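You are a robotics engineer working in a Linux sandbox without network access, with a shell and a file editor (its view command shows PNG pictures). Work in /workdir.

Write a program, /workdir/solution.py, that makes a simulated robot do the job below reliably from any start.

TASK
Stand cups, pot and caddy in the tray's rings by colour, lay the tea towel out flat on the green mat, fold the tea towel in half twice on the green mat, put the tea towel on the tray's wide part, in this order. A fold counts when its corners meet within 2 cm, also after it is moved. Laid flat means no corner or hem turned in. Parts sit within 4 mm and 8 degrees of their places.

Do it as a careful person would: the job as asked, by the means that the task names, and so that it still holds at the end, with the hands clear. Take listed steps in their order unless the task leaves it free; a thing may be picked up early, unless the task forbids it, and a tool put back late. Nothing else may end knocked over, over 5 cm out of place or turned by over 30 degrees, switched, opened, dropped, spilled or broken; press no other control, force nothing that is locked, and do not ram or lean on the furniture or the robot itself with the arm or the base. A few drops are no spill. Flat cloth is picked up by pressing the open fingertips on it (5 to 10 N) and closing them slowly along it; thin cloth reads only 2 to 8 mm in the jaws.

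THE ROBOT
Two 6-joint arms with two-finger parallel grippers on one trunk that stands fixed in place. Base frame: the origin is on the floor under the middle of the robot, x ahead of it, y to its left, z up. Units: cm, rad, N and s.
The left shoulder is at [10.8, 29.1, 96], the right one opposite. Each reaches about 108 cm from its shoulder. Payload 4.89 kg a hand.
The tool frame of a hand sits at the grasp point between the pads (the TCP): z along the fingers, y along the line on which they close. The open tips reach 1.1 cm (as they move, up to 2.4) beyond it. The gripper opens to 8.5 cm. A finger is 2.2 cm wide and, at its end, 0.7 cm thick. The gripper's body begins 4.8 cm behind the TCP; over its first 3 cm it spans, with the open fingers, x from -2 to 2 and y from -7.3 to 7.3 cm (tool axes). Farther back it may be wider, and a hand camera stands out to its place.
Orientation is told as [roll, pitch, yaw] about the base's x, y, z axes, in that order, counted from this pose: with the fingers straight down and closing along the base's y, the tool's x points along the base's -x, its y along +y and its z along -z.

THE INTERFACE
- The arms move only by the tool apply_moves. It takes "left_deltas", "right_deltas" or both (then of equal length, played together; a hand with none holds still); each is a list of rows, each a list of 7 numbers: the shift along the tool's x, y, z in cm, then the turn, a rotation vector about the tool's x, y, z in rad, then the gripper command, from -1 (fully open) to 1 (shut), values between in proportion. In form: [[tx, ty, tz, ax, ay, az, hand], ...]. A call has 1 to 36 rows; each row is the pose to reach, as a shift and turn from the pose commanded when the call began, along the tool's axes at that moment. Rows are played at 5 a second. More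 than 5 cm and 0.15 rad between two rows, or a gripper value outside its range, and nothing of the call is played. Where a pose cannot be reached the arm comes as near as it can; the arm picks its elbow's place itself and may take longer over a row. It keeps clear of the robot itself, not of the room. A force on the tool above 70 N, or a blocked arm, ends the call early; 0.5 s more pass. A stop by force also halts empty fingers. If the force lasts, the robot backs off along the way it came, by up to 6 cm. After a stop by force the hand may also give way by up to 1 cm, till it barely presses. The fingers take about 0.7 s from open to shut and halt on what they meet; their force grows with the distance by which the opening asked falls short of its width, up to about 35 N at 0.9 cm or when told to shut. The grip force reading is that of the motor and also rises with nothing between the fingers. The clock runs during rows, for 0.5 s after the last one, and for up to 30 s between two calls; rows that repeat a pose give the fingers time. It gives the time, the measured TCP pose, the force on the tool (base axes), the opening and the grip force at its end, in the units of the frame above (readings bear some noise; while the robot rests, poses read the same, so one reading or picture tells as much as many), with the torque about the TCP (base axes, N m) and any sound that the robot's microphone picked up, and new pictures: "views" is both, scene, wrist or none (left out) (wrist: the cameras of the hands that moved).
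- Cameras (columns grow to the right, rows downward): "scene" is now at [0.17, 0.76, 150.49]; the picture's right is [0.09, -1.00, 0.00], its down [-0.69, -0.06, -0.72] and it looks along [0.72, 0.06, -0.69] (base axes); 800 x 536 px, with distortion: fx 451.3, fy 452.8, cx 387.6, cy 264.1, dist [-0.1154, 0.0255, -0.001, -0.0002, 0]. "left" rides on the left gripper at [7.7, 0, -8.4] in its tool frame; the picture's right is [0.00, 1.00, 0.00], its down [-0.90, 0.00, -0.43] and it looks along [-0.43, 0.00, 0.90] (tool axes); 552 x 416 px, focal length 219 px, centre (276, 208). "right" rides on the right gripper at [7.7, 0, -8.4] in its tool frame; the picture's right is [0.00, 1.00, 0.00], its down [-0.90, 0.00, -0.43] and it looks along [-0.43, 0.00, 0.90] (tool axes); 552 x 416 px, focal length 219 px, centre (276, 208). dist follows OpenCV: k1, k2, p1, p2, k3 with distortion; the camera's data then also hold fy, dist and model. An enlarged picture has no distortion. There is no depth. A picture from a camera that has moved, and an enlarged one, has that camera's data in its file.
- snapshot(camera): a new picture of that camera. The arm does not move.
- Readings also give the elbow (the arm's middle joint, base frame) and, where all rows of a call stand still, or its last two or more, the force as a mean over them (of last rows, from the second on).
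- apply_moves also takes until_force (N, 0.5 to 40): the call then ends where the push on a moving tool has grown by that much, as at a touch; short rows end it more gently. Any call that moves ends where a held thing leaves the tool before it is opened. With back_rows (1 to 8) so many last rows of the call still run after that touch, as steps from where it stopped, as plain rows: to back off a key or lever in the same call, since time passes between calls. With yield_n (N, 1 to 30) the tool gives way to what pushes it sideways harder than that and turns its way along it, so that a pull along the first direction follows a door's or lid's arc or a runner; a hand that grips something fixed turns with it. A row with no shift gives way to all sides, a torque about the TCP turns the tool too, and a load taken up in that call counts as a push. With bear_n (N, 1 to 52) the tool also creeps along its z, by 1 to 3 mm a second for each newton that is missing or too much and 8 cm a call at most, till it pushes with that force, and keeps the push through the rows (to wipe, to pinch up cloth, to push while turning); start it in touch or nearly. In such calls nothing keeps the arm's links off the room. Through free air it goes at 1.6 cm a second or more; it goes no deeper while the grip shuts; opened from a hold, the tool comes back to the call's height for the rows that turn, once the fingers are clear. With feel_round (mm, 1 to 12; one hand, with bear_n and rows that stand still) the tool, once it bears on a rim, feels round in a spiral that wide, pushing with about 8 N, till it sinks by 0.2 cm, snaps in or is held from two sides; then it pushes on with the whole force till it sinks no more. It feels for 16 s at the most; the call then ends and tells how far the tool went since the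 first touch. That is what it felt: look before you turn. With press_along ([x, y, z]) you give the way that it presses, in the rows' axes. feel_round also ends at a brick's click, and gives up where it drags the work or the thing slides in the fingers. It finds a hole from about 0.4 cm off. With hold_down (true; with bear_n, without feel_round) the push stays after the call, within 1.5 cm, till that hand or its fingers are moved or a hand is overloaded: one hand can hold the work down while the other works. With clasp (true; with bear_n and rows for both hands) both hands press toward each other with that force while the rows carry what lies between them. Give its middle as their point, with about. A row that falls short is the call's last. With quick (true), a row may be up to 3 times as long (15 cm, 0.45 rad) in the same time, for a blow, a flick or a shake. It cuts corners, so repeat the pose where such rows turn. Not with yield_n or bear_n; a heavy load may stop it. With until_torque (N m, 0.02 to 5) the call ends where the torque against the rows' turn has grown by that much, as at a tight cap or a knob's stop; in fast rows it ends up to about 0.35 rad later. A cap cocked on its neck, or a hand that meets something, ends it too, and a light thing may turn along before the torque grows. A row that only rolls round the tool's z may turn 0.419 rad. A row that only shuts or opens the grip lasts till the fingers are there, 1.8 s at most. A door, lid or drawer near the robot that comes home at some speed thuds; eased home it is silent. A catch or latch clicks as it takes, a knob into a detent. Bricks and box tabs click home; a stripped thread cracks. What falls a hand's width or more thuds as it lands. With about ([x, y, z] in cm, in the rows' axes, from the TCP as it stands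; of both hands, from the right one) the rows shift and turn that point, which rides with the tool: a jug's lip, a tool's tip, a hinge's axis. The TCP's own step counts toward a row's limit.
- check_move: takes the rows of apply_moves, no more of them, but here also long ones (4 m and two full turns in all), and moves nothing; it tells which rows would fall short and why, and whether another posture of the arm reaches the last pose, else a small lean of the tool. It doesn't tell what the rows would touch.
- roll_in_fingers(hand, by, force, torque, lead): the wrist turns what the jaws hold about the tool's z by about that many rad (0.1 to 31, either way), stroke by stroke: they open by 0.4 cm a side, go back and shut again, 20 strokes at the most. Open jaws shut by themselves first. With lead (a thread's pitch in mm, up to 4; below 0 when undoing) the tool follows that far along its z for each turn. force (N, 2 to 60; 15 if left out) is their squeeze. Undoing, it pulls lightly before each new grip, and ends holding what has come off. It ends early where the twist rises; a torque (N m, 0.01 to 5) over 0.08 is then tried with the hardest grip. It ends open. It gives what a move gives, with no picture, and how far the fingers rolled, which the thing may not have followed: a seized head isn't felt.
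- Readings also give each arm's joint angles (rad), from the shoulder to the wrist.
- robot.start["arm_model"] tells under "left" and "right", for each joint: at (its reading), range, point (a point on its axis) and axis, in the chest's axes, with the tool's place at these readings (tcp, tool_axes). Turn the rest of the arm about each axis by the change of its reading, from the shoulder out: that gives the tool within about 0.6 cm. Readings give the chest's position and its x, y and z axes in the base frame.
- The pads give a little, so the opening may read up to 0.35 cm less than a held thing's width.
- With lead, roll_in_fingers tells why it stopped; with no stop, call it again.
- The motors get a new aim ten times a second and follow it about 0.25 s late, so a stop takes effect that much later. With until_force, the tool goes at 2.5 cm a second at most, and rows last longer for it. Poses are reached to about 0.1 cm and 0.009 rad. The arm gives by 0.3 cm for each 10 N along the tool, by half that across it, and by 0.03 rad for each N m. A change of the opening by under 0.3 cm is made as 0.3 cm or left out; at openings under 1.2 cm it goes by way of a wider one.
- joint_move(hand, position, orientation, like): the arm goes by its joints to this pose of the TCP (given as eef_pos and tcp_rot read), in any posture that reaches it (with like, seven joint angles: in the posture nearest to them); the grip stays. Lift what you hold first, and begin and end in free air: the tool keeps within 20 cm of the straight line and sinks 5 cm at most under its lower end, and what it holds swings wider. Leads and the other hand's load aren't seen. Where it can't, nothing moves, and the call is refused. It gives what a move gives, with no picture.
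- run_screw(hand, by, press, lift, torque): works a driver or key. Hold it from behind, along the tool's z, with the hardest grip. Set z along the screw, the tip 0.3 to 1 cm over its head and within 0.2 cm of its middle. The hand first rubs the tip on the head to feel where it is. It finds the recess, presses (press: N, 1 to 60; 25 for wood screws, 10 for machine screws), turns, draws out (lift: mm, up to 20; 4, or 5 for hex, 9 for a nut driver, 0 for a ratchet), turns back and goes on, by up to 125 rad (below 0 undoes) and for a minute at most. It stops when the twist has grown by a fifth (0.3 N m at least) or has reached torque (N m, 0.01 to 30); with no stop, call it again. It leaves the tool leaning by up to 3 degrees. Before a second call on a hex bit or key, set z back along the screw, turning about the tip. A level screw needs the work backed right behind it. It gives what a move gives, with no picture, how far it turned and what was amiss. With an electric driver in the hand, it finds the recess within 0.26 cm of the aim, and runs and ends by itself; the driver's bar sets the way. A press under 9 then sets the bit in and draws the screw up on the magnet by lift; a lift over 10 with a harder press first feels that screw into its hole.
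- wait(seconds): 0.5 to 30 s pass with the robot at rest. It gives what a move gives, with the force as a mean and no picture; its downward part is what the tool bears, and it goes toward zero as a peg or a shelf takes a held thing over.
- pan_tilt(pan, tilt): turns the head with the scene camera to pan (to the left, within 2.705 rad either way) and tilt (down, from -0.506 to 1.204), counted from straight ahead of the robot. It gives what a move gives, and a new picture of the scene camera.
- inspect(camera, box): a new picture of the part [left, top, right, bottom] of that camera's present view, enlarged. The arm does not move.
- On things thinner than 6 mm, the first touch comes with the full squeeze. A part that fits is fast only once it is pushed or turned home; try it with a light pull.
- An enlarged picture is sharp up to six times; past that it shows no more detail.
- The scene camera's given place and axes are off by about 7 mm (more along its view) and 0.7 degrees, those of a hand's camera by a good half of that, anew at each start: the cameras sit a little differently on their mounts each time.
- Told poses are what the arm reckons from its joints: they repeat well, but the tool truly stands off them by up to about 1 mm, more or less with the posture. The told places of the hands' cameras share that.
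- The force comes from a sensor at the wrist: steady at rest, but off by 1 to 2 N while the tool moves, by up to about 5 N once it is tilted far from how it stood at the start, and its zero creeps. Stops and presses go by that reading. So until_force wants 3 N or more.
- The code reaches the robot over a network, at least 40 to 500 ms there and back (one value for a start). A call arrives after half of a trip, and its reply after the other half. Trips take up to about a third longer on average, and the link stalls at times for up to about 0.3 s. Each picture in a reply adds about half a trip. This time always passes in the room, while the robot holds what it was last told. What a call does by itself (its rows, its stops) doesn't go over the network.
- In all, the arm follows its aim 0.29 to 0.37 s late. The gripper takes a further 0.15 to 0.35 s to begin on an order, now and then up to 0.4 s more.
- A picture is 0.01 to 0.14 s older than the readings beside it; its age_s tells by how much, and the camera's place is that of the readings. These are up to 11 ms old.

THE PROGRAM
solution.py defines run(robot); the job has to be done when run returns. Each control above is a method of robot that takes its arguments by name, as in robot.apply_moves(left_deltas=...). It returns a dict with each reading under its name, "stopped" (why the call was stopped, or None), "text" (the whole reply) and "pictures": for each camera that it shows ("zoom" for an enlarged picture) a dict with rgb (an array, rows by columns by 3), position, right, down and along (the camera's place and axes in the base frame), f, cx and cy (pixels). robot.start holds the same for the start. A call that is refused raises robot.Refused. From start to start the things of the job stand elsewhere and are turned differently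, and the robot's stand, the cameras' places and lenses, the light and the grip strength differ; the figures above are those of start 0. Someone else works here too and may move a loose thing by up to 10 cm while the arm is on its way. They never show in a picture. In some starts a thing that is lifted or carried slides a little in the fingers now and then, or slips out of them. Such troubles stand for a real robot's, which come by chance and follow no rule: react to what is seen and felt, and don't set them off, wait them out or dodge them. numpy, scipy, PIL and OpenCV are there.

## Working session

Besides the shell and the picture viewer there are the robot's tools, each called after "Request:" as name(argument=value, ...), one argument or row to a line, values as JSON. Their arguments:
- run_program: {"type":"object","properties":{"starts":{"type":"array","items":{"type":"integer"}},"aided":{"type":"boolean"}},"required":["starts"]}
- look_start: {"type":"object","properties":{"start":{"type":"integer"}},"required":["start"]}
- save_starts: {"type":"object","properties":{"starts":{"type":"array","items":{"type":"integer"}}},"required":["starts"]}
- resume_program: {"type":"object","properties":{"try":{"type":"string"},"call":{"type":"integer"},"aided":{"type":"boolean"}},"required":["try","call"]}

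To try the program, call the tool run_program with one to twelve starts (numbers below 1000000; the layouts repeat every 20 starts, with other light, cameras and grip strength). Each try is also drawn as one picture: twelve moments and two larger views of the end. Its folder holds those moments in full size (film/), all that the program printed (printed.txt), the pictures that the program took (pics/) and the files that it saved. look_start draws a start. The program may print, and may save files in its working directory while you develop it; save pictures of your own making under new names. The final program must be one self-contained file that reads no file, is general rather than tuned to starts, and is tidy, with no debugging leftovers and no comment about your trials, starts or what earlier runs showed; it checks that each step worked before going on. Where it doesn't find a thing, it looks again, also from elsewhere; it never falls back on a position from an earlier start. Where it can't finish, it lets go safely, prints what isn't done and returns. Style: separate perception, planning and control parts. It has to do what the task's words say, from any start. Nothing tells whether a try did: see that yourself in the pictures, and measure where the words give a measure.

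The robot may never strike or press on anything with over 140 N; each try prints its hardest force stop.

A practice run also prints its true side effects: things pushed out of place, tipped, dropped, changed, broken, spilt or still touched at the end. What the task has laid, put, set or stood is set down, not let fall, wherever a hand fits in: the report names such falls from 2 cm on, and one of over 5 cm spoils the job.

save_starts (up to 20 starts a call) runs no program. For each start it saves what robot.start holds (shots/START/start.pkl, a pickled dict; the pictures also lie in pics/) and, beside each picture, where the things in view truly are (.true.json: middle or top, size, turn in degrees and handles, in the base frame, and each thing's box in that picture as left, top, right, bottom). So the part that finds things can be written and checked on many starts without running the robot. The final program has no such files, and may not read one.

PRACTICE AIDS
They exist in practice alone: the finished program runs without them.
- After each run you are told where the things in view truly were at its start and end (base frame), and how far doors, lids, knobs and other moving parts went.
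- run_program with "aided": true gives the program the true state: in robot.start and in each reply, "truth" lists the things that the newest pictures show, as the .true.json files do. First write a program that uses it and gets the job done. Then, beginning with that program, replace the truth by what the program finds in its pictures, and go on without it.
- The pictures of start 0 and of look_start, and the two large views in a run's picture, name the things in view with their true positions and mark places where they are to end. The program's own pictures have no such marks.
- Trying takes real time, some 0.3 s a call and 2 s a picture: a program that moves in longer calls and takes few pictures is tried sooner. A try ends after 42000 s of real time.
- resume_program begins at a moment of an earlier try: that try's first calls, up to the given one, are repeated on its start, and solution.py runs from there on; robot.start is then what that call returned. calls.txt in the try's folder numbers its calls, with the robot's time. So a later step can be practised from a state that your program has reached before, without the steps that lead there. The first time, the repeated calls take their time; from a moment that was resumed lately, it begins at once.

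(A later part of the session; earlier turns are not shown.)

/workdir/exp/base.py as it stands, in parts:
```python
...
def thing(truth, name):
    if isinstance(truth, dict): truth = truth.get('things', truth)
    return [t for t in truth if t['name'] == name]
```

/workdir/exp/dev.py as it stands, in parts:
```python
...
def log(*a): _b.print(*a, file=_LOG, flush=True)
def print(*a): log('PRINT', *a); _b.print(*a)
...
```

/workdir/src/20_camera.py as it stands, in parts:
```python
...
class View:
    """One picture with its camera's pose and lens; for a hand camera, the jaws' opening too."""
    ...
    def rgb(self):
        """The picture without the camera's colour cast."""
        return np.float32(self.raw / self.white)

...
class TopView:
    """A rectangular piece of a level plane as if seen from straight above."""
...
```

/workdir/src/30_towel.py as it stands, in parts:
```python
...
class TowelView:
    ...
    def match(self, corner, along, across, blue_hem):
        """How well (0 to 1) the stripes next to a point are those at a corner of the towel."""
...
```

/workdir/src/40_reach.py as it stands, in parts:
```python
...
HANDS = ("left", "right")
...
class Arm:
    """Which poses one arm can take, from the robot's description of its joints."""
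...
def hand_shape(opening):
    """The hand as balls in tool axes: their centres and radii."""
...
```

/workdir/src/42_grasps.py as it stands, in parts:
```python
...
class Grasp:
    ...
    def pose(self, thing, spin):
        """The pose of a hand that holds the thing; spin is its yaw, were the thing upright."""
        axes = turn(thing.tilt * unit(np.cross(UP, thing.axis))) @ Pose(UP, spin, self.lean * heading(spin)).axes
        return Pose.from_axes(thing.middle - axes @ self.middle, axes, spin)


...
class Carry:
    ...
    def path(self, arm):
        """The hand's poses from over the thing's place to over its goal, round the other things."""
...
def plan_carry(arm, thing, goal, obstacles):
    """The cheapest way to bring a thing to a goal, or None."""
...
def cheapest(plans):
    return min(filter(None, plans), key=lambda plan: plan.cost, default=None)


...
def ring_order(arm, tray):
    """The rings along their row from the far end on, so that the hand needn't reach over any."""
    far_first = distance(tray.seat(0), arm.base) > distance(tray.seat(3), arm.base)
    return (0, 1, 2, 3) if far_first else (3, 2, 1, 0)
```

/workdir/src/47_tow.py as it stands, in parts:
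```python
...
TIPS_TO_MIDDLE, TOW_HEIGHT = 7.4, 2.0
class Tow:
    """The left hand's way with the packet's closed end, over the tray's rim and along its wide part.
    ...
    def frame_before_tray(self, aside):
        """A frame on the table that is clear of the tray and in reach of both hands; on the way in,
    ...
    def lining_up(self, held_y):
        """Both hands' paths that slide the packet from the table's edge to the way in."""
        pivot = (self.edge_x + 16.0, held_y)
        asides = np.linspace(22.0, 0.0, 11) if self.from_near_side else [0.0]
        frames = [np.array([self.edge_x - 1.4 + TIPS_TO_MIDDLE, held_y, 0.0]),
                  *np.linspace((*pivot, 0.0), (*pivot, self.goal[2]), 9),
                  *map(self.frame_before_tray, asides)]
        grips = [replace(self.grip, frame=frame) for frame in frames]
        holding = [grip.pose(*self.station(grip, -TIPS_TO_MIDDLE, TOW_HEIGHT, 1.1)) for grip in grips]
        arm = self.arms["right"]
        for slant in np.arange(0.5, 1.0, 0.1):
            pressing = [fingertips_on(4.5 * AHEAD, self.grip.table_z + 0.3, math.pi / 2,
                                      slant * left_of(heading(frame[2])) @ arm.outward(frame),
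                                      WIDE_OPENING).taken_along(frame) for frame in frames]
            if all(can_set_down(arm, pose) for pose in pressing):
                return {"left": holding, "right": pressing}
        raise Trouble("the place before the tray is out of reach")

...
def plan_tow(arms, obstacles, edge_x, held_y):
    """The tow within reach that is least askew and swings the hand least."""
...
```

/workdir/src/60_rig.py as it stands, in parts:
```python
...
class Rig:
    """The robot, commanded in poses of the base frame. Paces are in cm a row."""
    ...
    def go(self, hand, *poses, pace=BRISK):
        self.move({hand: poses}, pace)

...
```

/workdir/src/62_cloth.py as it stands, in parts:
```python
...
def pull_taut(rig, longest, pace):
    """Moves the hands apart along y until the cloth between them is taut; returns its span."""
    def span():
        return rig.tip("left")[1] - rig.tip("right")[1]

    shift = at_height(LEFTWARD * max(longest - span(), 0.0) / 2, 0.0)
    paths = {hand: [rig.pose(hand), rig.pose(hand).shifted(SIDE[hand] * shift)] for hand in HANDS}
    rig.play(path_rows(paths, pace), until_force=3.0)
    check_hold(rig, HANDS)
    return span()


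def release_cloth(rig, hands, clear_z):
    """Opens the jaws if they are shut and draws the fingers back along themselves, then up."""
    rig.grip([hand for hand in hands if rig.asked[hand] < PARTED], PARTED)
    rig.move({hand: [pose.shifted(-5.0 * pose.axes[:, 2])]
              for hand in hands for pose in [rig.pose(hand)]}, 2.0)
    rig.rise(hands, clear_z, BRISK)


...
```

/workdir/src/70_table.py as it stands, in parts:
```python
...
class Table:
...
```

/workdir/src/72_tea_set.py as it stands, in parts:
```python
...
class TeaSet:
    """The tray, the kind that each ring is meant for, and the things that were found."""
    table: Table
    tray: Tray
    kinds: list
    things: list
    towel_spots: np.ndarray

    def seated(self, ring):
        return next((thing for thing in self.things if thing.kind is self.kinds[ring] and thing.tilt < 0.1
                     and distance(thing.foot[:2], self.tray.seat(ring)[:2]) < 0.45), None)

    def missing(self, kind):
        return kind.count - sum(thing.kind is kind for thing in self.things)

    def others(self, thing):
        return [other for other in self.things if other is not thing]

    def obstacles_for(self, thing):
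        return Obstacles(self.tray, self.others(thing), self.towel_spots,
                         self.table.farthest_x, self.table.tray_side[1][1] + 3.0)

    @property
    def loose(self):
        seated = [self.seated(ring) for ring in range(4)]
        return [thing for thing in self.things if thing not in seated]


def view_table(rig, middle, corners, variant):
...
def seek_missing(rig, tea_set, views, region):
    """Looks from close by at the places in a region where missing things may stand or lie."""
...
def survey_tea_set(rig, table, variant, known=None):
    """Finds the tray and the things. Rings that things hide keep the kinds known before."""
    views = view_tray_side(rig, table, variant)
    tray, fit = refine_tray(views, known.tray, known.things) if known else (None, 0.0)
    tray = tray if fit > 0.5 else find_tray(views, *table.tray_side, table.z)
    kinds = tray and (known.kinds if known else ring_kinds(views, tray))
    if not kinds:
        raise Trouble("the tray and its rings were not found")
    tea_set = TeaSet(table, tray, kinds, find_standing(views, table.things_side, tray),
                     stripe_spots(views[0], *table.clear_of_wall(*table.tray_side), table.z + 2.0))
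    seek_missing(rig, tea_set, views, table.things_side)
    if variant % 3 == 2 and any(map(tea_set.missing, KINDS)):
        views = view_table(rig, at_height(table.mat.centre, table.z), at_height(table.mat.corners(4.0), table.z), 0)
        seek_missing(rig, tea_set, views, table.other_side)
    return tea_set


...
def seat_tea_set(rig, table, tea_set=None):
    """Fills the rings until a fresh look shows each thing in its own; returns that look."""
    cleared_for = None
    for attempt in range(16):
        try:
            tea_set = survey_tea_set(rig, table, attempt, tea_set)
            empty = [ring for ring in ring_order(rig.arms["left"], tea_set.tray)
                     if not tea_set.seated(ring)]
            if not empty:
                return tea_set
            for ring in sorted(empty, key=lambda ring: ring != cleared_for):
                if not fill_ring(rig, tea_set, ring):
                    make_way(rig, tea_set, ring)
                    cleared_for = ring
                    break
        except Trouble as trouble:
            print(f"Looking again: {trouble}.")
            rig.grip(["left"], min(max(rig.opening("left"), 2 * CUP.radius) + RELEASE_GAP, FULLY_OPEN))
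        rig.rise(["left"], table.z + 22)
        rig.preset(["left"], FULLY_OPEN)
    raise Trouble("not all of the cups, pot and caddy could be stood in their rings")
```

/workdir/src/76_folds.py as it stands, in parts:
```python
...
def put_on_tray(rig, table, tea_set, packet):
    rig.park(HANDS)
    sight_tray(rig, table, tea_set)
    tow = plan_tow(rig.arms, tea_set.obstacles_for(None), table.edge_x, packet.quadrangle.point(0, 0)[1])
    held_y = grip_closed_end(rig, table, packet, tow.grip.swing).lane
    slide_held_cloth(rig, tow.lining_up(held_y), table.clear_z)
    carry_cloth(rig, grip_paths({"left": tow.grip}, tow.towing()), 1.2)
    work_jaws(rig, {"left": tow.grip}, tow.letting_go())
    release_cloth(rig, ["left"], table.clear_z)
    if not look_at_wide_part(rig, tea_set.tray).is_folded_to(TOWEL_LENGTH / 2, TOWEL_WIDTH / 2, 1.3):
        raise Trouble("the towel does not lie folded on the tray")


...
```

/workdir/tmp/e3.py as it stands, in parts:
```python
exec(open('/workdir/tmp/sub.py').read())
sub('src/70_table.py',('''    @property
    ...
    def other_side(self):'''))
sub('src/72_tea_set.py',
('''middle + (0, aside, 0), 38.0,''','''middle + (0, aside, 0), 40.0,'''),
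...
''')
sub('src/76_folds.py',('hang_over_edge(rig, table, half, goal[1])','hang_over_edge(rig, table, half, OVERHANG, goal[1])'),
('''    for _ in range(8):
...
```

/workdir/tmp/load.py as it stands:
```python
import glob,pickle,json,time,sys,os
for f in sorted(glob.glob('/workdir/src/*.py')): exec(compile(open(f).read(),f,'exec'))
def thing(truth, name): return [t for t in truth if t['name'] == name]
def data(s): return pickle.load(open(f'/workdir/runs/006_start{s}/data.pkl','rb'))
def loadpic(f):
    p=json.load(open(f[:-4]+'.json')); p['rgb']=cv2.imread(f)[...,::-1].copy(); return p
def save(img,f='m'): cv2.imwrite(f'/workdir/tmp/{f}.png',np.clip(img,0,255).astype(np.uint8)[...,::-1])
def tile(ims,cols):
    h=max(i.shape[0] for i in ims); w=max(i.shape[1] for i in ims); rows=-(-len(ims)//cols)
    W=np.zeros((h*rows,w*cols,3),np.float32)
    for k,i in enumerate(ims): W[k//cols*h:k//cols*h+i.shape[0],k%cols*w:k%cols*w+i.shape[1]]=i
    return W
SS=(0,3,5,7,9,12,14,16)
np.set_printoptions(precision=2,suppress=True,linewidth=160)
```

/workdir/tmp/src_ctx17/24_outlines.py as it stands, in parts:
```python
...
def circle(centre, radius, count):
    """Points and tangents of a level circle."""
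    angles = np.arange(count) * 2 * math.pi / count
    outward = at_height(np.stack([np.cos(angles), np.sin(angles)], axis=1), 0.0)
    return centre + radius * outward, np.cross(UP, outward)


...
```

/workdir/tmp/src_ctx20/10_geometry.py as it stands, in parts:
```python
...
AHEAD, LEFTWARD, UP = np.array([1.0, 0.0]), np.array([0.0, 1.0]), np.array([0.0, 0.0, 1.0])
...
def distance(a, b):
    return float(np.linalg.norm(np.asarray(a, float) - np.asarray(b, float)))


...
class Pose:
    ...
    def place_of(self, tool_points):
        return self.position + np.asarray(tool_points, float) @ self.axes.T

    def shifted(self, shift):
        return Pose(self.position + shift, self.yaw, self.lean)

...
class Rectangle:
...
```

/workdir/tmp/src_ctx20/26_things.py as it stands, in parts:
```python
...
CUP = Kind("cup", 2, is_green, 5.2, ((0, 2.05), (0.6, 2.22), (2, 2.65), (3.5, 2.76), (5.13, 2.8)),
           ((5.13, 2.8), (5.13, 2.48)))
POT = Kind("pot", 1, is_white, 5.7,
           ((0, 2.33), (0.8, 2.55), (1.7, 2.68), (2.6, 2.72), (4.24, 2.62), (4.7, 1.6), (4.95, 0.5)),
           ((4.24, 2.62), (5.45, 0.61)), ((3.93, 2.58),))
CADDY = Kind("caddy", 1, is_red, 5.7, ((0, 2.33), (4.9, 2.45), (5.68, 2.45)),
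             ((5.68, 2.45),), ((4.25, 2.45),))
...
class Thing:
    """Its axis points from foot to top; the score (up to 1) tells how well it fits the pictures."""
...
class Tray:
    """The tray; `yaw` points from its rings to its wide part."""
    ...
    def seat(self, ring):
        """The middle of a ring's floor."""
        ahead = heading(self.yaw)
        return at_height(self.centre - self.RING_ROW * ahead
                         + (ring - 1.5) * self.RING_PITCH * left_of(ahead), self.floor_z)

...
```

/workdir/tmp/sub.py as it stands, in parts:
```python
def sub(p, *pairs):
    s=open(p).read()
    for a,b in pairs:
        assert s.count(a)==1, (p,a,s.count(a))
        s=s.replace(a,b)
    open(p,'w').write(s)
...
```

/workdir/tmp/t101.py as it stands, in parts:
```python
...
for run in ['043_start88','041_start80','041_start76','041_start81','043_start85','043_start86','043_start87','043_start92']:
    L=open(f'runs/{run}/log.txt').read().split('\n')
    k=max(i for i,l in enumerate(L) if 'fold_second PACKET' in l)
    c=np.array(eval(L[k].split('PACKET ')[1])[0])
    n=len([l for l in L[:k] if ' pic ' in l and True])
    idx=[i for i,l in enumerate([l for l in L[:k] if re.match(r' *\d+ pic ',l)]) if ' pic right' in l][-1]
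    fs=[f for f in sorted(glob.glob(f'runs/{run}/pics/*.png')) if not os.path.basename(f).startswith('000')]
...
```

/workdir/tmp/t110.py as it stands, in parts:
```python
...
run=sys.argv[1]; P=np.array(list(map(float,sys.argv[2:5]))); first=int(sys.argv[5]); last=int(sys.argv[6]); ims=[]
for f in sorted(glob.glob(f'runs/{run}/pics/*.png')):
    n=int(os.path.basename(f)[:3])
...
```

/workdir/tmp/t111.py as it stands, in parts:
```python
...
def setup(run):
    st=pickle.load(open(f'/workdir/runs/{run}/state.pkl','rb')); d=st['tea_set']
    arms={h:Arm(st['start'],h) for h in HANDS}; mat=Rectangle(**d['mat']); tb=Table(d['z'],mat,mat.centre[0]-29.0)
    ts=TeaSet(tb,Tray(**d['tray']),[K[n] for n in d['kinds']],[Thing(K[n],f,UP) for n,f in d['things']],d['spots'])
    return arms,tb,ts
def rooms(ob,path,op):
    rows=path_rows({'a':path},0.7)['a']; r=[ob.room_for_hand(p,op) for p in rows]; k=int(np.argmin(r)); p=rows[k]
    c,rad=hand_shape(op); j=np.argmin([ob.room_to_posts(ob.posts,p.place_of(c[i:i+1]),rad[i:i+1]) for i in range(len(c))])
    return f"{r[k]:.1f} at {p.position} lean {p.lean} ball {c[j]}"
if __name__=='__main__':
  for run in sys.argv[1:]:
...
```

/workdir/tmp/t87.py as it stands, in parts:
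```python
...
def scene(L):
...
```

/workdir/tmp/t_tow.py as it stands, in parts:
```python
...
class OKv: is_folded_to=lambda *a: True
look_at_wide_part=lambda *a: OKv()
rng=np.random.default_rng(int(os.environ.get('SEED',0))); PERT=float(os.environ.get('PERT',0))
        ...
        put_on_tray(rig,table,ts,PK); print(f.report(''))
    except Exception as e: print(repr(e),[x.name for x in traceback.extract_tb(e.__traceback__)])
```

```bash
cd /workdir; python3 - <<'E'
exec(open('/workdir/tmp/t111.py').read().split("if __name__")[0])
for run in ('049_start203','049_start216','049_start84'):
    arms,tb,ts=setup(run); ob=ts.obstacles_for(None); tow=plan_tow(arms,ob,tb.edge_x,-0.7); L=tow.lining_up(-0.7)
    print(run,[f"{p.position[1]:.0f}:{np.linalg.norm(p.lean):.2f}" for p in L['left'][9:]])
    old=[replace(tow.grip,frame=tow.frame_before_tray(a)).pose(-TIPS_TO_MIDDLE,TOW_HEIGHT,1.1,0.0) for a in (22,0)]
    print('  old',rooms(ob,old,0.3))
    # hand to hand
    d=[min(np.linalg.norm(a.place_of(hand_shape(.3)[0])[:,None]-b.place_of(hand_shape(8.)[0]),axis=2).__sub__(hand_shape(.3)[1][:,None]+hand_shape(8.)[1]).min(1)) for a,b in zip(L['left'],L['right'])]
    print('  hands apart',np.round(d,1))
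E
(time python3 tmp/t_tow.py) 2>&1 | cut -c1-200
```

```text
049_start203 ['-0:0.47', '19:0.47', '21:0.47', '23:0.27', '25:0.22', '27:0.22', '30:0.27', '32:0.47', '34:0.47', '36:0.47', '38:0.47', '41:0.47']
  old 0.0 at [71.26 26.77 76.17] lean [-0.47 -0.01] ball [-0.6   4.1  -5.24]
  hands apart [4.  3.8 4.4 4.6 4.6 4.4 3.8 3.5 3.5 3.8 4.1 4.1 2.4 2.1 2.1 2.5 4.3 4.3 4.3 4.3 4.3]
049_start216 ['-2:0.37', '22:0.47', '24:0.47', '26:0.32', '29:0.22', '31:0.22', '33:0.32', '35:0.47', '37:0.47', '39:0.47', '41:0.47', '44:0.47']
  old 0.1 at [71.39 30.1  76.18] lean [-0.46  0.08] ball [-0.6   4.1  -5.24]
  hands apart [4.7 4.5 5.  5.3 5.3 4.9 4.1 3.6 3.8 4.2 5.1 5.1 4.3 3.8 3.8 4.4 5.2 5.2 5.2 5.2 5.2]
049_start84 ['1:0.12', '15:0.47', '17:0.47', '19:0.32', '21:0.22', '24:0.22', '26:0.27', '28:0.47', '30:0.47', '32:0.47', '35:0.47', '37:0.47']
  old -0.2 at [80.38 23.25 76.21] lean [-0.46 -0.08] ball [-0.6   4.1  -5.24]
  hands apart [4.3 4.1 4.7 5.  5.1 4.9 4.6 3.7 2.  0.4 4.1 4.2 2.9 2.2 2.3 2.8 4.4 4.4 4.5 4.5 4.5]
0 [95. 38.] -90 0.0s ask -0 sw 0.00 rl 0.50 tray-tip 2.9 edge 1.6 p [1.1  1.75 2.  ] : t48 lean0.88 gap0 low0.6 room4.4 sill7.9
1 [89. 35.] -1 0.0s ask -0 sw 0.00 rl 0.50 tray-tip 15.2 edge 15.8 p [1.1  1.55 1.9 ] : t44 lean0.88 gap3 low0.7 room5.0 sill4.4
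2 [95. 37.] -1 0.0s ask -0 sw 0.15 rl 0.50 tray-tip 16.5 edge 15.8 p [0.95 1.55 1.9 ] : t44 lean0.89 gap3 low0.7 room3.2 sill7.8
3 [90. 37.] 92 0.0s ask -0 sw 0.00 rl 0.49 tray-tip 6.2 edge 3.5 p [1.1 1.6 1.9] : t51 lean0.88 gap2 low0.6 room1.8 sill1.0
4 [97. 36.] 99 0.1s ask -0 sw 0.00 rl 0.70 tray-tip 5.0 edge 1.7 p [1.1 1.8 2.1] : t50 lean0.88 gap1 low0.6 room1.8 sill7.8
5 [93. 31.] 7 0.0s ask 0 sw 0.20 rl 0.60 tray-tip 12.8 edge 16.0 p [1.   1.55 1.9 ] : t44 lean0.89 gap3 low0.7 room2.7 sill8.0
6 [92. 31.] 1 0.0s ask -0 sw 0.10 rl 0.50 tray-tip 12.6 edge 16.0 p [1.05 1.55 1.9 ] : t43 lean0.88 gap3 low0.7 room3.8 sill8.6
7 [95. 31.] 3 0.1s ask -0 sw 0.25 rl 0.60 tray-tip 12.6 edge 16.0 p [1.   1.55 1.9 ] : t44 lean0.90 gap3 low0.7 room2.1 sill8.9
8 [95. 36.] -2 0.0s ask 0 sw 0.15 rl 0.50 tray-tip 16.7 edge 15.7 p [0.95 1.55 1.9 ] : t44 lean0.89 gap3 low0.7 room3.2 sill7.3
9 [94. 41.] 3 0.0s ask -0 sw 0.20 rl 0.50 tray-tip 18.2 edge 16.0 p [0.95 1.55 1.9 ] : t46 lean0.89 gap3 low0.7 room2.7 sill8.7
10 [91. 41.] -1 0.0s ask -0 sw 0.00 rl 0.50 tray-tip 19.8 edge 15.8 p [0.95 1.55 1.9 ] : t45 lean0.88 gap3 low0.7 room5.0 sill7.6
11 [92. 37.] 4 0.0s ask -0 sw 0.15 rl 0.50 tray-tip 14.8 edge 16.0 p [1.05 1.55 1.9 ] : t46 lean0.89 gap3 low0.7 room3.2 sill4.1
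12 [92. 35.] -174 0.0s ask 0 sw 0.00 rl 0.50 tray-tip 12.1 edge 16.0 p [1.1  1.55 1.9 ] : t40 lean0.88 gap3 low0.7 room10.1 sill12.8
13 [92. 35.] -3 0.0s ask 0 sw 0.05 rl 0.50 tray-tip 15.8 edge 15.5 p [1.05 1.55 1.9 ] : t43 lean0.88 gap3 low0.7 room4.4 sill7.4
14 [97. 34.] -172 0.0s ask 0 sw 0.05 rl 0.50 tray-tip 14.4 edge 16.0 p [1.   1.55 1.9 ] : t42 lean0.88 gap3 low0.7 room10.3 sill8.6
15 [92. 26.] 3 0.0s ask -0 sw 0.05 rl 0.50 tray-tip 8.1 edge 16.0 p [0.95 1.55 1.9 ] : t42 lean0.88 gap3 low0.7 room1.8 sill8.0
16 [92. 36.] 80 0.1s ask -0 sw 0.00 rl 0.79 tray-tip 5.9 edge 2.8 p [1.1  1.7  1.95] : t55 lean0.88 gap3 low0.5 room1.8 sill-0.4
17 [96. 24.] -92 0.0s ask -0 sw 0.00 rl 0.50 tray-tip 6.4 edge 3.0 p [1.1  1.85 2.15] : t48 lean0.88 gap-0 low0.6 room3.7 sill4.7
18 [95. 31.] 1 0.0s ask -0 sw 0.25 rl 0.50 tray-tip 12.1 edge 16.0 p [1.1  1.55 1.9 ] : t44 lean0.90 gap3 low0.7 room2.1 sill9.1
19 [88. 36.] 4 0.0s ask -0 sw 0.00 rl 0.50 tray-tip 14.1 edge 16.0 p [1.1  1.55 1.9 ] : t45 lean0.88 gap3 low0.7 room5.0 sill4.3

real	0m6.943s
user	0m7.044s
sys	0m0.100s
```

```bash
cd /workdir; sed -n 1,45p tmp/dry.py | cut -c1-260; head -30 tmp/t95.py | cut -c1-240
```

```text
exec(open('/workdir/tmp/load.py').read())
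Pose.from_readings=classmethod(lambda c,p,r,y: c.from_axes(p,Rotation.from_euler('xyz',r).as_matrix()@TOOL_DOWN,y))
def sill_room(P,rad):
    mx,my=table.mat.centre
    d=np.stack([np.maximum(mx+24.7-P[:,0],0),np.maximum(P[:,1]-my-60.5,0),np.maximum(np.abs(P[:,2]-97)-2.2,0)],1)
    return min((np.linalg.norm(d,axis=1)-rad).min(),(mx+30-P[:,0]-rad).min())
class Ref(Exception): pass
class Fake:
    Refused=Ref
    def __init__(s,start):
        s.start=start; s.r=dict(start); s.t=0; s.n=0; s.arms={h:Arm(start,h) for h in HANDS}
        s.p={h:Pose.from_readings(start[h+'_eef_pos'],start[h+'_tcp_rot'],0) for h in HANDS}; s.maxlean=0; s.gap=99; s.unreach=0; s.low=99; s.room=99; s.sill=99
    def apply_moves(s,**kw):
        s.n+=1; tr={}
        for h in HANDS:
            rows=kw.get(h+'_deltas')
            if rows is None: continue
            assert 1<=len(rows)<=36, len(rows)
            b=s.p[h]; last=b; tr[h]=[]
            if kw.get('until_force')==3.0: rows=rows[:max(1,len(rows)//3)]
            for r in rows:
                pos=b.position+b.axes@r[:3]; ax=b.axes@turn(r[3:6]); assert -1<=r[6]<=1
                assert distance(pos,last.position)<5.0, ('step',distance(pos,last.position))
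                assert Rotation.from_matrix(last.axes.T@ax).magnitude()<0.15, 'turn'
                last=Pose.from_readings(pos,Rotation.from_matrix(ax@TOOL_DOWN).as_euler('xyz'),last.yaw); tr[h].append(last)
                s.maxlean=max(s.maxlean,np.linalg.norm(last.lean)); s.unreach+=not s.arms[h].reaches(last,0.5)
                if not s.arms[h].reaches(last,0.5) and len(sys.argv)>1: print('unreach',h,last.position,last.yaw,last.lean,[f.name for f in traceback.extract_stack()[1:-3]])
                c,rad=hand_shape((1-r[6])/2*8.5); P=last.place_of(c); s.low=min(s.low,np.maximum(np.maximum(P[:,2]-72,69.9-P[:,2])-rad,table.edge_x-P[:,0]-rad).min()); s.room=min(s.room,OB.room_to_posts(OB.posts,P,rad)); s.sill=min(s.sill,sill_room(P,rad))
            s.p[h]=last; n=len(rows)
            s.r[h+'_eef_pos']=list(last.position); s.r[h+'_tcp_rot']=list(Rotation.from_matrix(last.axes@TOOL_DOWN).as_euler('xyz'))
            s.r[h+'_width']=max(0.45,(1-rows[-1][6])/2*8.5); s.r[h+'_joint angles']=[0]*6+[last.yaw/s.arms[h].turns_yaw[6]]
        c,rad=hand_shape(3.0)
        for i in range(n):
            a,b=[(tr[h][i] if h in tr else s.p[h]).place_of(c) for h in HANDS]
            s.gap=min(s.gap,(np.linalg.norm(a[:,None]-b,axis=2)-rad[:,None]-rad).min())
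        s.t+=n*0.2+0.8; s.r['stopped']='force' if kw.get('until_force')==3.0 else None; return dict(s.r)
    def report(s,tag):
        o=f"{tag}: t{s.t:.0f} lean{s.maxlean:.2f} gap{s.gap:.0f} low{s.low:.1f} room{s.room:.1f} sill{s.sill:.1f}"+(f" UNREACH{s.unreach}" if s.unreach else ''); s.t=0;s.maxlean=0;s.gap=99;s.unreach=0;s.low=99;s.room=99; s.sill=99; return o
class FV:
    rgb=None; flip=False
    def __init__(s,rect,ground=(60,130,70)): s.rect=rect; s.g=np.float32(ground)
    def sample(s,im,pts):
        m=s.rect.margin(pts); v=((pts[...,:2]-s.rect.centre)@(s.rect.along if s.flip else left_of(s.rect.along))+14.7)%STRIPE_PITCH<STRIPE_WIDTH
        c=np.where(v[...,None],np.float32([50,80,170]),np.float32([220,220,220])); a=np.clip(m/0.2+.5,0,1)[...,None]
        return np.float32(a*c+(1-a)*s.g), np.ones(m.shape,bool)
exec(open('/workdir/tmp/t87.py').read().split("if __name__")[0])
L=14
for fy in (78,200):
  for kinds in ([CUP,CUP,POT,CADDY],[CADDY,POT,CUP,CUP]):
    arm,table,tray,things,spots=scene(L); out=[]
    ts=TeaSet(table,tray,kinds,things,spots)
    ob=lambda t: Obstacles(tray,ts.others(t),spots,table.farthest_x,table.mat.centre[1]+fy)
    for ring in ring_order(arm,tray):
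        goal=Thing(kinds[ring],tray.seat(ring),UP)
        c=cheapest(plan_carry(arm,t,goal,ob(t)) for t in ts.loose if t.kind is goal.kind)
        if not c:
            out.append('NONE')
            for t in ts.loose:
                if t.kind is goal.kind:
                    for lean in np.arange(0,1.2,.2):
                        g=Grasp.planned(t.kind,lean,0)
                        print('   ',lean,len(list(spin_costs(arm,g,t,PICK_GAP,ob(t)))),len(list(spin_costs(arm,g,goal,RELEASE_GAP,ob(t)))))
            continue
        out.append(f"r{ring} {goal.foot[:2].round(1)} from {c.thing.foot[:2].round(1)} {c.cost:.1f} l{c.grasp.lean:+.1f} y{c.pick_spin:+.1f} {c.goal_spin:+.1f}"); c.thing.foot=goal.foot
    print(fy,'\n  '.join(out))
print(table.farthest_x, table.mat.centre, tray.centre)
```

```bash
cd /workdir; cat > tmp/t112.py <<'E'
exec(open('/workdir/tmp/t87.py').read().split("if __name__")[0])
new_shape=hand_shape
@functools.lru_cache
def old_shape(o):
    c,r=new_shape(o); m=r!=0.9; return c[m],r[m]
for L in range(20):
  line=[]
  for shape in (old_shape,new_shape):
    hand_shape=shape; kinds=[CUP,CUP,POT,CADDY]
    arm,table,tray,things,spots=scene(L); out=[]
    ts=TeaSet(table,tray,kinds,things,spots)
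    for ring in ring_order(arm,tray):
        goal=Thing(kinds[ring],tray.seat(ring),UP)
        c=cheapest(plan_carry(arm,t,goal,ts.obstacles_for(t)) for t in ts.loose if t.kind is goal.kind)
        if not c: out.append('NONE'); continue
        out.append(f"{c.cost:.1f}/{c.grasp.lean:+.1f}"); c.thing.foot=goal.foot
    line.append(' '.join(out))
  print(L,line[0],'' if line[0]==line[1] else '| NEW '+line[1])
E
time python3 tmp/t112.py
sed 's/s.sill=min(s.sill,sill_room(P,rad))/s.sill=min(s.sill,sill_room(P,rad)); sill_room(P,rad)<1.5 and print("SILL",h,round(sill_room(P,rad),1),last.position,last.lean,[f.name for f in traceback.extract_stack()[1:-3]][-3:])/' tmp/dry.py > tmp/dry2.py; sed 's#tmp/dry.py#tmp/dry2.py#' tmp/t_tow.py > tmp/t_tow2.py; python3 tmp/t_tow2.py 16 3 | cut -c1-200
```

```text
0 1.1/+0.4 0.9/+0.1 0.9/+0.0 0.9/+0.1 
1 0.9/+0.0 1.0/+0.1 1.0/+0.0 1.0/+0.0 
2 0.9/+0.0 1.0/+0.0 1.0/+0.0 1.0/+0.0 
3 1.1/+0.4 0.9/+0.1 0.9/+0.0 0.9/+0.0 
4 1.5/+0.7 1.0/+0.3 0.9/+0.1 0.9/+0.0 
5 0.9/+0.0 1.0/+0.2 1.0/+0.0 1.0/+0.0 
6 0.9/+0.0 1.0/+0.2 1.0/+0.0 1.0/+0.0 
7 0.9/+0.0 1.0/+0.0 1.0/+0.0 1.0/+0.0 
8 0.9/+0.0 1.0/+0.0 1.0/+0.0 1.0/+0.0 
9 0.9/+0.0 1.0/+0.1 1.0/+0.0 1.0/+0.0 
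10 0.9/+0.0 1.0/+0.0 1.0/+0.0 1.0/+0.0 
11 0.9/+0.0 1.0/+0.0 1.0/+0.0 1.0/+0.0 
12 1.1/+0.4 1.2/+0.4 1.2/+0.4 1.2/+0.4 
13 0.9/+0.0 1.0/+0.0 1.0/+0.0 1.0/+0.0 
14 1.5/+0.7 1.7/+0.7 1.8/+0.6 1.8/+0.6 
15 0.9/+0.0 1.0/+0.1 1.0/+0.0 1.0/+0.0 
16 1.0/+0.3 0.9/+0.0 0.9/+0.0 0.9/+0.0 
17 1.2/+0.5 0.9/+0.2 0.9/+0.0 0.9/+0.1 
18 0.9/+0.0 1.0/+0.0 1.0/+0.0 1.0/+0.0 
19 0.9/+0.0 1.0/+0.0 1.0/+0.0 1.0/+0.0 
16 [92. 36.] 80 0.1s ask -0 sw 0.00 rl 0.79 tray-tip 5.9 edge 2.8 p [1.1  1.7  1.95] SILL left -0.4 [100.78  38.77  85.  ] [ 0.37 -0.07] ['release_cloth', 'rise', 'move']
: t55 lean0.88 gap3 low0.5 room1.8 sill-0.4
3 [90. 37.] 92 0.0s ask -0 sw 0.00 rl 0.49 tray-tip 6.2 edge 3.5 p [1.1 1.6 1.9] SILL left 1.0 [98.71 41.5  85.  ] [0.33 0.01] ['release_cloth', 'rise', 'move']
: t51 lean0.88 gap2 low0.6 room1.8 sill1.0
real	0m29.612s
user	0m29.717s
sys	0m0.088s
```

```bash
cd /workdir; python3 - <<'E'
s=open('tmp/t_tow.py').read()
s=s.replace("look_at_wide_part=lambda *a: OKv()","TowelView=lambda *a: OKv(); Rig.look=lambda *a: None")
open('tmp/t_tow.py','w').write(s)
E
python3 tmp/t_tow.py | sed 's/ask.*://' | tr '\n' '|' ; echo
python3 - <<'E'
exec(open('/workdir/tmp/sub.py').read())
sub('src/76_folds.py',('''    release_cloth(rig, ["left"], table.clear_z)
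    if not look_at_wide''','''    release_cloth(rig, ["left"], table.z + 9.5)
    rig.go("left", rig.pose("left").shifted((-7.0, 0.0, 2.5)))  # out from under the window sill
    if not look_at_wide'''))
sub('src/72_tea_set.py',('''    @property
    def loose(self):''','''    @property
    def is_complete(self):
        return all(map(self.seated, range(4)))

    @property
    def loose(self):'''),
('''    seek_missing(rig, tea_set, views, table.things_side)
''','''    if known and replace(tea_set, tray=known.tray).is_complete:
        tea_set.tray = known.tray
    seek_missing(rig, tea_set, views, table.things_side)
'''),
('''            empty = [ring for ring in ring_order(rig.arms["left"], tea_set.tray)
                     if not tea_set.seated(ring)]
            if not empty:
                return tea_set
''','''            if tea_set.is_complete:
                return tea_set
            empty = [ring for ring in ring_order(rig.arms["left"], tea_set.tray)
                     if not tea_set.seated(ring)]
'''))
E
python3 tmp/t_tow.py | sed 's/ask.*://' | tr '\n' '|'; echo; PERT=1 SEED=3 python3 tmp/t_tow.py | sed 's/ask.*://' | tr '\n' '|'
```

```text
0 [95. 38.] -90 0.0s  t53 lean0.88 gap0 low0.6 room4.4 sill6.7|1 [89. 35.] -1 0.0s  t46 lean0.88 gap3 low0.7 room5.0 sill4.4|2 [95. 37.] -1 0.0s  t46 lean0.89 gap3 low0.7 room3.2 sill7.8|3 [90. 37.] 92 0.0s  t55 lean0.88 gap2 low0.6 room1.8 sill0.6|4 [97. 36.] 99 0.1s  t54 lean0.88 gap1 low0.6 room1.8 sill6.3|5 [93. 31.] 7 0.0s  t46 lean0.89 gap3 low0.7 room2.7 sill8.0|6 [92. 31.] 1 0.0s  t45 lean0.88 gap3 low0.7 room3.8 sill8.6|7 [95. 31.] 3 0.1s  t46 lean0.90 gap3 low0.7 room2.1 sill8.9|8 [95. 36.] -2 0.0s  t46 lean0.89 gap3 low0.7 room3.2 sill7.3|9 [94. 41.] 3 0.0s  t48 lean0.89 gap3 low0.7 room2.7 sill8.7|10 [91.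 41.] -1 0.0s  t47 lean0.88 gap3 low0.7 room5.0 sill7.6|11 [92. 37.] 4 0.0s  t48 lean0.89 gap3 low0.7 room3.2 sill4.1|12 [92. 35.] -174 0.0s  t42 lean0.88 gap3 low0.7 room10.1 sill12.8|13 [92. 35.] -3 0.0s  t45 lean0.88 gap3 low0.7 room4.4 sill7.4|14 [97. 34.] -172 0.0s  t44 lean0.88 gap3 low0.7 room10.3 sill8.6|15 [92. 26.] 3 0.0s  t44 lean0.88 gap3 low0.7 room1.8 sill8.0|16 [92. 36.] 80 0.1s  t59 lean0.88 gap3 low0.5 room1.8 sill-0.9|17 [96. 24.] -92 0.0s  t52 lean0.88 gap-0 low0.6 room3.7 sill3.2|18 [95. 31.] 1 0.0s  t46 lean0.90 gap3 low0.7 room2.1 sill9.1|19 [88. 36.] 4 0.0s  t47 lean0.88 gap3 low0.7 room5.0 sill4.3|
0 [95. 38.] -90 0.0s  t53 lean0.88 gap0 low0.6 room4.4 sill9.0|1 [89. 35.] -1 0.0s  t46 lean0.88 gap3 low0.7 room4.9 sill4.4|2 [95. 37.] -1 0.0s  t47 lean0.89 gap3 low0.7 room3.2 sill7.8|3 [90. 37.] 92 0.0s  t56 lean0.88 gap2 low0.6 room1.8 sill2.2|4 [97. 36.] 99 0.1s  t55 lean0.88 gap1 low0.6 room1.8 sill9.0|5 [93. 31.] 7 0.0s  t47 lean0.89 gap3 low0.7 room2.7 sill8.0|6 [92. 31.] 1 0.0s  t46 lean0.88 gap3 low0.7 room3.8 sill8.6|7 [95. 31.] 3 0.1s  t47 lean0.90 gap3 low0.7 room2.1 sill8.9|8 [95. 36.] -2 0.0s  t47 lean0.89 gap3 low0.7 room3.2 sill7.3|9 [94. 41.] 3 0.0s  t49 lean0.89 gap3 low0.7 room2.7 sill8.7|10 [91. 41.] -1 0.0s  t48 lean0.88 gap3 low0.7 room4.9 sill7.6|11 [92. 37.] 4 0.0s  t49 lean0.89 gap3 low0.7 room3.2 sill4.1|12 [92. 35.] -174 0.0s  t43 lean0.88 gap3 low0.7 room10.1 sill12.8|13 [92. 35.] -3 0.0s  t46 lean0.88 gap3 low0.7 room4.4 sill7.4|14 [97. 34.] -172 0.0s  t45 lean0.88 gap3 low0.7 room10.3 sill8.6|15 [92. 26.] 3 0.0s  t45 lean0.88 gap3 low0.7 room1.8 sill8.0|16 [92. 36.] 80 0.1s  t60 lean0.88 gap3 low0.5 room1.8 sill2.3|17 [96. 24.] -92 0.0s  t54 lean0.88 gap-0 low0.6 room3.7 sill5.8|18 [95. 31.] 1 0.0s  t47 lean0.90 gap3 low0.7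 room2.1 sill9.1|19 [88. 36.] 4 0.0s  t48 lean0.88 gap3 low0.7 room4.7 sill4.3|
0 [96. 35.] 2 0.1s  t47 lean0.90 gap3 low0.7 room2.1 sill13.4|1 [86. 36.] 270 0.0s  t54 lean0.88 gap3 low0.6 room4.6 sill4.2|2 [91. 38.] -2 0.0s  t47 lean0.88 gap3 low0.7 room4.9 sill7.2|3 [89. 36.] 2 0.0s  t47 lean0.88 gap3 low0.7 room4.8 sill4.1|4 [98. 39.] 273 0.0s  t54 lean0.88 gap0 low0.6 room3.7 sill8.4|5 [95. 31.] 80 0.0s  t57 lean0.88 gap1 low0.6 room1.8 sill5.0|6 [97. 31.] 8 0.3s  t48 lean0.93 gap3 low0.7 room0.9 sill8.0|7 [94. 32.] 95 0.0s  t55 lean0.88 gap1 low0.6 room1.8 sill5.2|8 [90. 38.] 172 0.0s  t44 lean0.88 gap3 low0.7 room10.1 sill15.5|9 [95. 44.] 84 Trouble("the tray's wide part is out of reach") ['<module>', 'plan_tow']|10 [95. 41.] 94 0.1s  t56 lean0.88 gap3 low0.6 room1.8 sill4.9|11 [87. 38.] 183 0.0s  t46 lean0.88 gap3 low0.7 room10.1 sill14.0|12 [95. 38.] 275 0.0s  t54 lean0.88 gap2 low0.6 room4.2 sill5.3|13 [97. 35.] 97 0.0s  t55 lean0.88 gap2 low0.6 room1.8 sill4.9|14 [93. 32.] 94 0.0s  t55 lean0.88 gap1 low0.6 room1.8 sill5.6|15 [92. 29.] -5 0.0s  t45 lean0.88 gap3 low0.7 room4.4 sill7.2|16 [89. 36.] -6 0.0s  t46 lean0.88 gap3 low0.7 room4.7 sill3.7|17 [91. 28.] 185 0.0s  t42 lean0.88 gap3 low0.7 room10.1 sill14.4|18 [94. 34.] 97 0.0s  t55 lean0.88 gap1 low0.6 room1.8 sill5.4|19 [86. 39.] 2 0.0s  t48 lean0.88 gap3 low0.7 room4.8 sill6.3|
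```

```bash
cd /workdir; for s in 1 2 3 4 5 6; do PERT=1 SEED=$s python3 tmp/t_tow.py | sed 's/ask.*://' | grep -i "trouble\|unreach\|room0\|room-\|gap-"; done; sed 's/print(repr(e)/traceback.print_exc() if 0 else 0; print(repr(e)/' tmp/t_tow.py >/dev/null; python3 - <<'E'
exec(open('/workdir/tmp/dry.py').read().split('for L in (map')[0])
L=9; st=pickle.load(open(f'/workdir/shots/{L}/start.pkl','rb')); arms={h:Arm(st,h) for h in HANDS}
m=np.array([84,-10.2]); table=Table(72.0,Rectangle(m,LEFTWARD,54,52),55.0); tray=Tray(np.array([95.,44]),math.radians(84),72.0)
ts=TeaSet(table,tray,[CUP,CUP,POT,CADDY],[],np.zeros((0,2))); ts.things=[Thing(k,tray.seat(i),UP) for i,k in enumerate(ts.kinds)]
OB=ts.obstacles_for(None)
for a in (0,-.05,.05,-.1,.1,-.14,.14):
    tow=Tow(arms,OB,55.0,a,0)
    for fn in (lambda: tow.lining_up(0),tow.letting_go):
        try: fn(); print(a,'ok',end=' ')
        except Trouble as e: print(a,e,end=' ')
    print(tow.frame_before_tray(0))
E
```

```text
15 [96. 25.] 262 0.0s  t55 lean0.88 gap-0 low0.6 room3.7 sill6.0
17 [92. 24.] 273 0.0s  t52 lean0.88 gap-0 low0.6 room4.4 sill7.1
17 [91. 25.] 92 0.0s  t54 lean0.88 gap-0 low0.6 room1.7 sill6.4
6 [97. 31.] 8 0.3s  t48 lean0.93 gap3 low0.7 room0.9 sill8.0
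9 [95. 44.] 84 Trouble("the tray's wide part is out of reach") ['<module>', 'plan_tow']
10 [97. 42.] 90 Trouble("the tray's wide part is out of reach") ['<module>', 'plan_tow']
17 [94. 29.] 278 0.0s  t51 lean0.88 gap-0 low0.6 room4.2 sill6.1
0 [98. 38.] 86 Trouble("the tray's wide part is out of reach") ['<module>', 'plan_tow']
7 [97. 30.] 8 0.2s  t48 lean0.93 gap3 low0.7 room0.9 sill6.8
15 [97. 26.] 279 0.0s  t51 lean0.88 gap-0 low0.6 room3.0 sill4.2
17 [93. 27.] 97 0.0s  t53 lean0.88 gap-0 low0.6 room1.8 sill5.7
0 the place before the tray is out of reach 0 ok [67.58 51.02 -3.25]
-0.05 the place before the tray is out of reach -0.05 ok [67.76 52.41 -3.3 ]
0.05 the place before the tray is out of reach 0.05 ok [67.47 49.62 -3.2 ]
-0.1 the place before the tray is out of reach -0.1 ok [68.01 53.78 -3.35]
0.1 the place before the tray is out of reach 0.1 ok [67.43 48.22 -3.15]
-0.14 the place before the tray is out of reach -0.14 ok [68.26 54.88 -3.39]
0.14 the place before the tray is out of reach 0.14 ok [67.45 47.1  -3.11]
```

```bash
cd /workdir; sed -i 's/for slant in np.arange(0.5, 1.0, 0.1):/for slant in np.arange(0.5, 1.25, 0.1):/' src/47_tow.py; for s in 3 4 5; do PERT=1 SEED=$s python3 tmp/t_tow.py | grep -i "trouble\|unreach\|rl 1\.\|rl 0\.9\|low-"; done;  python3 tmp/t_tow.py | cut -c1-60 | awk '{printf "%s:%s,%s,%s ", $1,$7,$9,$11}'
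```

```text
9 [95. 44.] 84 Trouble("the tray's wide part is out of reach") ['<module>', 'plan_tow']
10 [97. 42.] 90 1.5s ask 8 sw 0.00 rl 1.19 tray-tip 3.5 edge 5.4 p [1.1 1.8 2.1] : t59 lean1.19 gap2 low-3.8 room2.0 sill4.5
0 [98. 38.] 86 1.0s ask 6 sw 0.00 rl 0.99 tray-tip 4.1 edge 1.6 p [1.1  1.85 2.15] : t60 lean0.99 gap1 low-1.8 room2.0 sill8.3
0:-0,0.00,0.50 1:-0,0.00,0.50 2:-0,0.15,0.50 3:-0,0.00,0.49 4:-0,0.00,0.70 5:0,0.20,0.60 6:-0,0.10,0.50 7:-0,0.25,0.60 8:0,0.15,0.50 9:-0,0.20,0.50 10:-0,0.00,0.50 11:-0,0.15,0.50 12:0,0.00,0.50 13:0,0.05,0.50 14:0,0.05,0.50 15:-0,0.05,0.50 16:-0,0.00,0.79 17:-0,0.00,0.50 18:-0,0.25,0.50 19:-0,0.00,0.50 
```

```bash
cd /workdir; sed -n 294,325p runs/049_start203/log.txt | cut -c1-400; cat > tmp/t113.py <<'E'
# packet corner crops (hand and head) for runs
exec(open('/workdir/tmp/load.py').read())
import re
ims=[]
for run in sys.argv[1:]:
    run=os.path.basename(run); L=open(f'runs/{run}/log.txt').read().split('\n')
    ks=[i for i,l in enumerate(L) if 'fold_second PACKET' in l]
    if not ks: continue
    k=ks[-1]; c=np.array(eval(L[k].split('PACKET ')[1])[0])
    P=[l for l in L[:k] if re.match(r' *\d+ pic ',l)]
    idx=[i for i,l in enumerate(P) if ' pic right' in l][-1]
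    fs=[f for f in sorted(glob.glob(f'runs/{run}/pics/*.png')) if not os.path.basename(f).startswith('000')]
    if not fs: continue
    st=pickle.load(open(f'runs/{run}/state.pkl','rb'))
    for f,cam in ((fs[idx],'right'),):
        v=View(loadpic(f),st['mounts'][cam],st['whites'][cam]); m=c[:,:2].mean(0)
        t=TopView(v,m-(7,3),m+(3,7),72.5,0.04); im=t.rgb.copy(); im=np.ascontiguousarray((im-30)*200/np.percentile(im-30,90))
        for p in c: cv2.circle(im,tuple(int(x) for x in ((p[:2]-t.low)/0.04)[::-1]),3,(255,0,0),1)
        im=np.ascontiguousarray(im[::-1,::-1]); cv2.putText(im,run[4:]+' %.1f'%max(distance(a,b) for a in c for b in c),(3,14),0,0.5,(255,255,0)); ims.append(im)
save(tile(ims,5))
E
python3 tmp/t113.py runs/049_* runs/043_*
```

```text
STAGE fold_second after call 206
STAGE hang_over_edge after call 206
207 real 1091 t 472.7 n18 l [65.63, 0.66, 76.76] [-0.    0.   -1.56] F[-0.4, 0.0, 0.2] w8.0 g0.0 r [65.57, -17.91, 76.92] [0.   0.   1.58] F[-0.1, -0.7, 0.1] w8.05 g0.0 
208 real 1096 t 474.6 n6 l [65.44, 0.55, 73.83] [-0.   -0.01 -1.57] F[-0.5, 0.4, 0.7] w8.0 g0.0 r [65.59, -17.81, 73.85] [0.   0.   1.58] F[-0.1, -0.3, 0.4] w8.05 g0.0 
209 real 1131 t 479.7 n22 l [55.05, 8.02, 73.43] [ 0.01  0.01 -1.57] F[1.5, 0.4, 5.8] w8.12 g2.1 r [54.95, -10.36, 73.49] [-0.    0.    1.57] F[1.7, -0.1, 4.8] w8.07 g1.7 
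210 real 1141 t 481.7 n6 l [54.92, 8.07, 84.88] [ 0.01  0.01 -1.57] F[-0.5, 0.4, -0.6] w8.0 g0.0 r [54.8, -10.38, 84.81] [-0.    0.    1.57] F[-0.1, -0.7, 0.3] w8.05 g0.0 
211 real 1144 t 485.2 n14 l [57.91, 33.74, 95.86] [-0.   0.  -0.6] F[-0.1, -0.1, 0.0] w8.0 g0.1 r [68.12, -15.36, 114.14] [ 0. -0.  0.] F[0.4, -0.5, 0.2] w8.05 g0.0 
212 pic right towel [[74.6, -11.6, 72.1], [48.9, -11.5, 67.5], [48.9, -12.3, 67.7], [74.5, -12.0, 72.1]] 0.46 73.3
   > look_at_mat top15 area 477 [64.13 -1.12] d[21.16 21.12] b[22.17 22.24] skew 0.3 dir 90 mf 0.1 lack [0.1 0.3 0.1 0.1] SPREAD [25.7 25.6  0.4  0.8 25.7 25.6]
213 real 1148 t 489.3 n16 l [45.91, 7.76, 87.16] [ 0.28 -0.21 -1.63] F[0.5, 0.6, 0.4] w8.53 g0.1 r [45.89, -10.15, 87.11] [-0.28 -0.18  1.62] F[-0.6, -1.1, 0.8] w8.53 g0.1 
214 real 1152 t 492.6 n13 l [49.52, 7.78, 69.85] [ 1.12 -0.1  -1.76] F[2.1, -0.3, -1.1] w8.53 g0.0 r [49.59, -10.23, 69.78] [-1.11 -0.09  1.75] F[-2.5, -2.3, 0.8] w8.53 g0.0 
215 real 1175 t 497.3 n20 l [49.42, 7.81, 74.74] [ 1.11 -0.1  -1.77] F[2.5, -0.4, -1.5] w8.53 g0.0 r [49.35, -10.14, 74.74] [-1.1  -0.08  1.74] F[-1.8, -2.5, 0.6] w8.53 g0.0 
216 real 1197 t 500.7 n13 l [46.75, 8.11, 74.44] [ 0.93 -0.13 -1.74] F[2.1, -0.1, -1.2] w0.25 g9.0 r [46.8, -10.51, 74.52] [-0.93 -0.12  1.72] F[-1.3, -1.5, 0.8] w0.28 g9.5 
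   > take_hem (True, [0.25, 0.28])
217 real 1214 t 502.6 n6 l [44.64, 8.15, 76.96] [ 0.64 -0.18 -1.7 ] F[1.7, 0.3, -0.9] w0.25 g9.7 r [44.59, -10.49, 76.97] [-0.63 -0.16  1.68] F[-0.5, -1.6, 0.7] w0.28 g8.9 
218 real 1231 t 504.7 n16 l [44.66, 8.74, 76.98] [ 0.64 -0.18 -1.7 ] F[1.3, -1.3, -1.1] w0.25 g10.2 r [44.65, -11.02, 76.95] [-0.63 -0.16  1.68] F[-1.2, 0.1, 0.9] w0.28 g9.3 stopped in row 8 (right hand): the force on the tool changed by as muc
   > pull_taut 18.777357470069532
219 real 1260 t 508.2 n14 l [57.32, 8.49, 85.91] [ 0.02 -0.22 -1.58] F[-0.2, 0.5, 0.3] w0.25 g9.5 r [57.24, -10.84, 85.93] [-0.02 -0.19  1.58] F[-0.1, 0.1, 0.6] w0.28 g9.9 
220 pic left towel [[71.2, -11.5, 72.1], [57.3, -10.7, 85.2], [57.1, -11.7, 88.0], [70.9, -11.8, 72.1]] 0.28 88.0
   > sight_far_corner ('left' [72.    9.93] [70.92  8.88] [[71.2, -11.5], [57.3, -10.7], [57.1, -11.7], [70.9, -11.8]]
221 pic right towel [[71.2, -11.5, 72.1], [57.2, -10.7, 85.2], [57.1, -11.7, 88.0], [70.9, -11.8, 72.1]] 0.28 88.0
   > sight_far_corner ('right' [ 72.   -12.34] [ 71.19 -11.97] [[71.2, -11.5], [57.2, -10.7], [57.1, -11.7], [70.9, -11.8]]
222 real 1294 t 512.2 n15 l [67.82, 8.74, 75.86] [-0.58 -0.19 -1.45] F[-1.6, 0.2, 0.7] w0.25 g9.5 r [68.21, -10.44, 75.93] [ 0.59 -0.16  1.47] F[0.4, -0.7, -0.2] w0.28 g9.5 
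223 real 1313 t 515.0 n10 l [68.77, 8.83, 76.14] [-0.01 -0.21 -1.57] F[0.1, 0.7, -0.1] w4.53 g0.0 r [69.12, -10.35, 76.15] [ 0.   -0.19  1.57] F[0.5, -0.5, 0.3] w4.53 g0.1 
224 real 1332 t 518.9 n16 l [72.72, 8.78, 74.64] [ 0.01 -0.22 -1.57] F[0.4, 0.3, 3.1] w4.55 g0.3 r [72.84, -10.32, 74.74] [-0.   -0.19  1.57] F[-0.3, -0.2, 5.1] w4.53 g0.6 
225 real 1339 t 520.8 n6 l [72.67, 8.79, 84.95] [ 0.01 -0.22 -1.57] F[0.1, 0.8, 0.3] w4.53 g0.1 r [72.86, -10.4, 84.87] [-0.01 -0.19  1.57] F[0.2, -0.6, 0.2] w4.53 g0.1 
226 real 1342 t 524.5 n15 l [57.95, 33.66, 95.99] [-0.  -0.  -0.6] F[-0.2, -0.5, -0.1] w4.53 g0.0 r [68.19, -15.45, 114.07] [0. 0. 0.] F[0.5, -0.8, 0.1] w4.53 g0.1 
227 pic right towel [[71.2, -11.5, 72.1], [69.2, -10.2, 72.8], [72.0, -11.5, 72.7], [70.9, -12.2, 72.1]] 0.26 74.4
   > look_at_mat top16 area 331 [64.25 -0.76] d[14.51 14.91] b[22.3  21.99] skew 1.2 dir 93 mf 0.4 lack [0.2 0.5 0.1 0.3] SPREAD [2.4 1.3 0.8 3.1 0.8 2.6]
228 pic scene towel [[71.2, -11.5, 72.1], [69.2, -10.2, 72.8], [72.0, -11.5, 72.7], [70.9, -12.2, 72.1]] 0.26 74.4
   > FOLDED hand lack [0.24, 0.48, 0.08, 0.33] jut [0.21, 0.37, 0.24, 0.12] skew 1.2 d [14.51 14.91] b [22.3  21.99] | head lack [0.34, 0.18, -0.01, 0.21] jut [0.12, 0.33, 0.56, 0.08] skew 0.1 d [14.61 14.71] b [21.77 22.3 ] | true [[70.9, -12.2, 72.1], [71.2, -11.5, 72.1], [72.0, -11.5, 72.7], [69.2, -10.2, 72.8]]
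   > fold_second PACKET ([[71.2, -11.5, 72.1], [69.2, -10.2, 72.8], [72.0, -11.5, 72.7], [70.9, -12.2, 72.1]], 0.26, 74.4)
```

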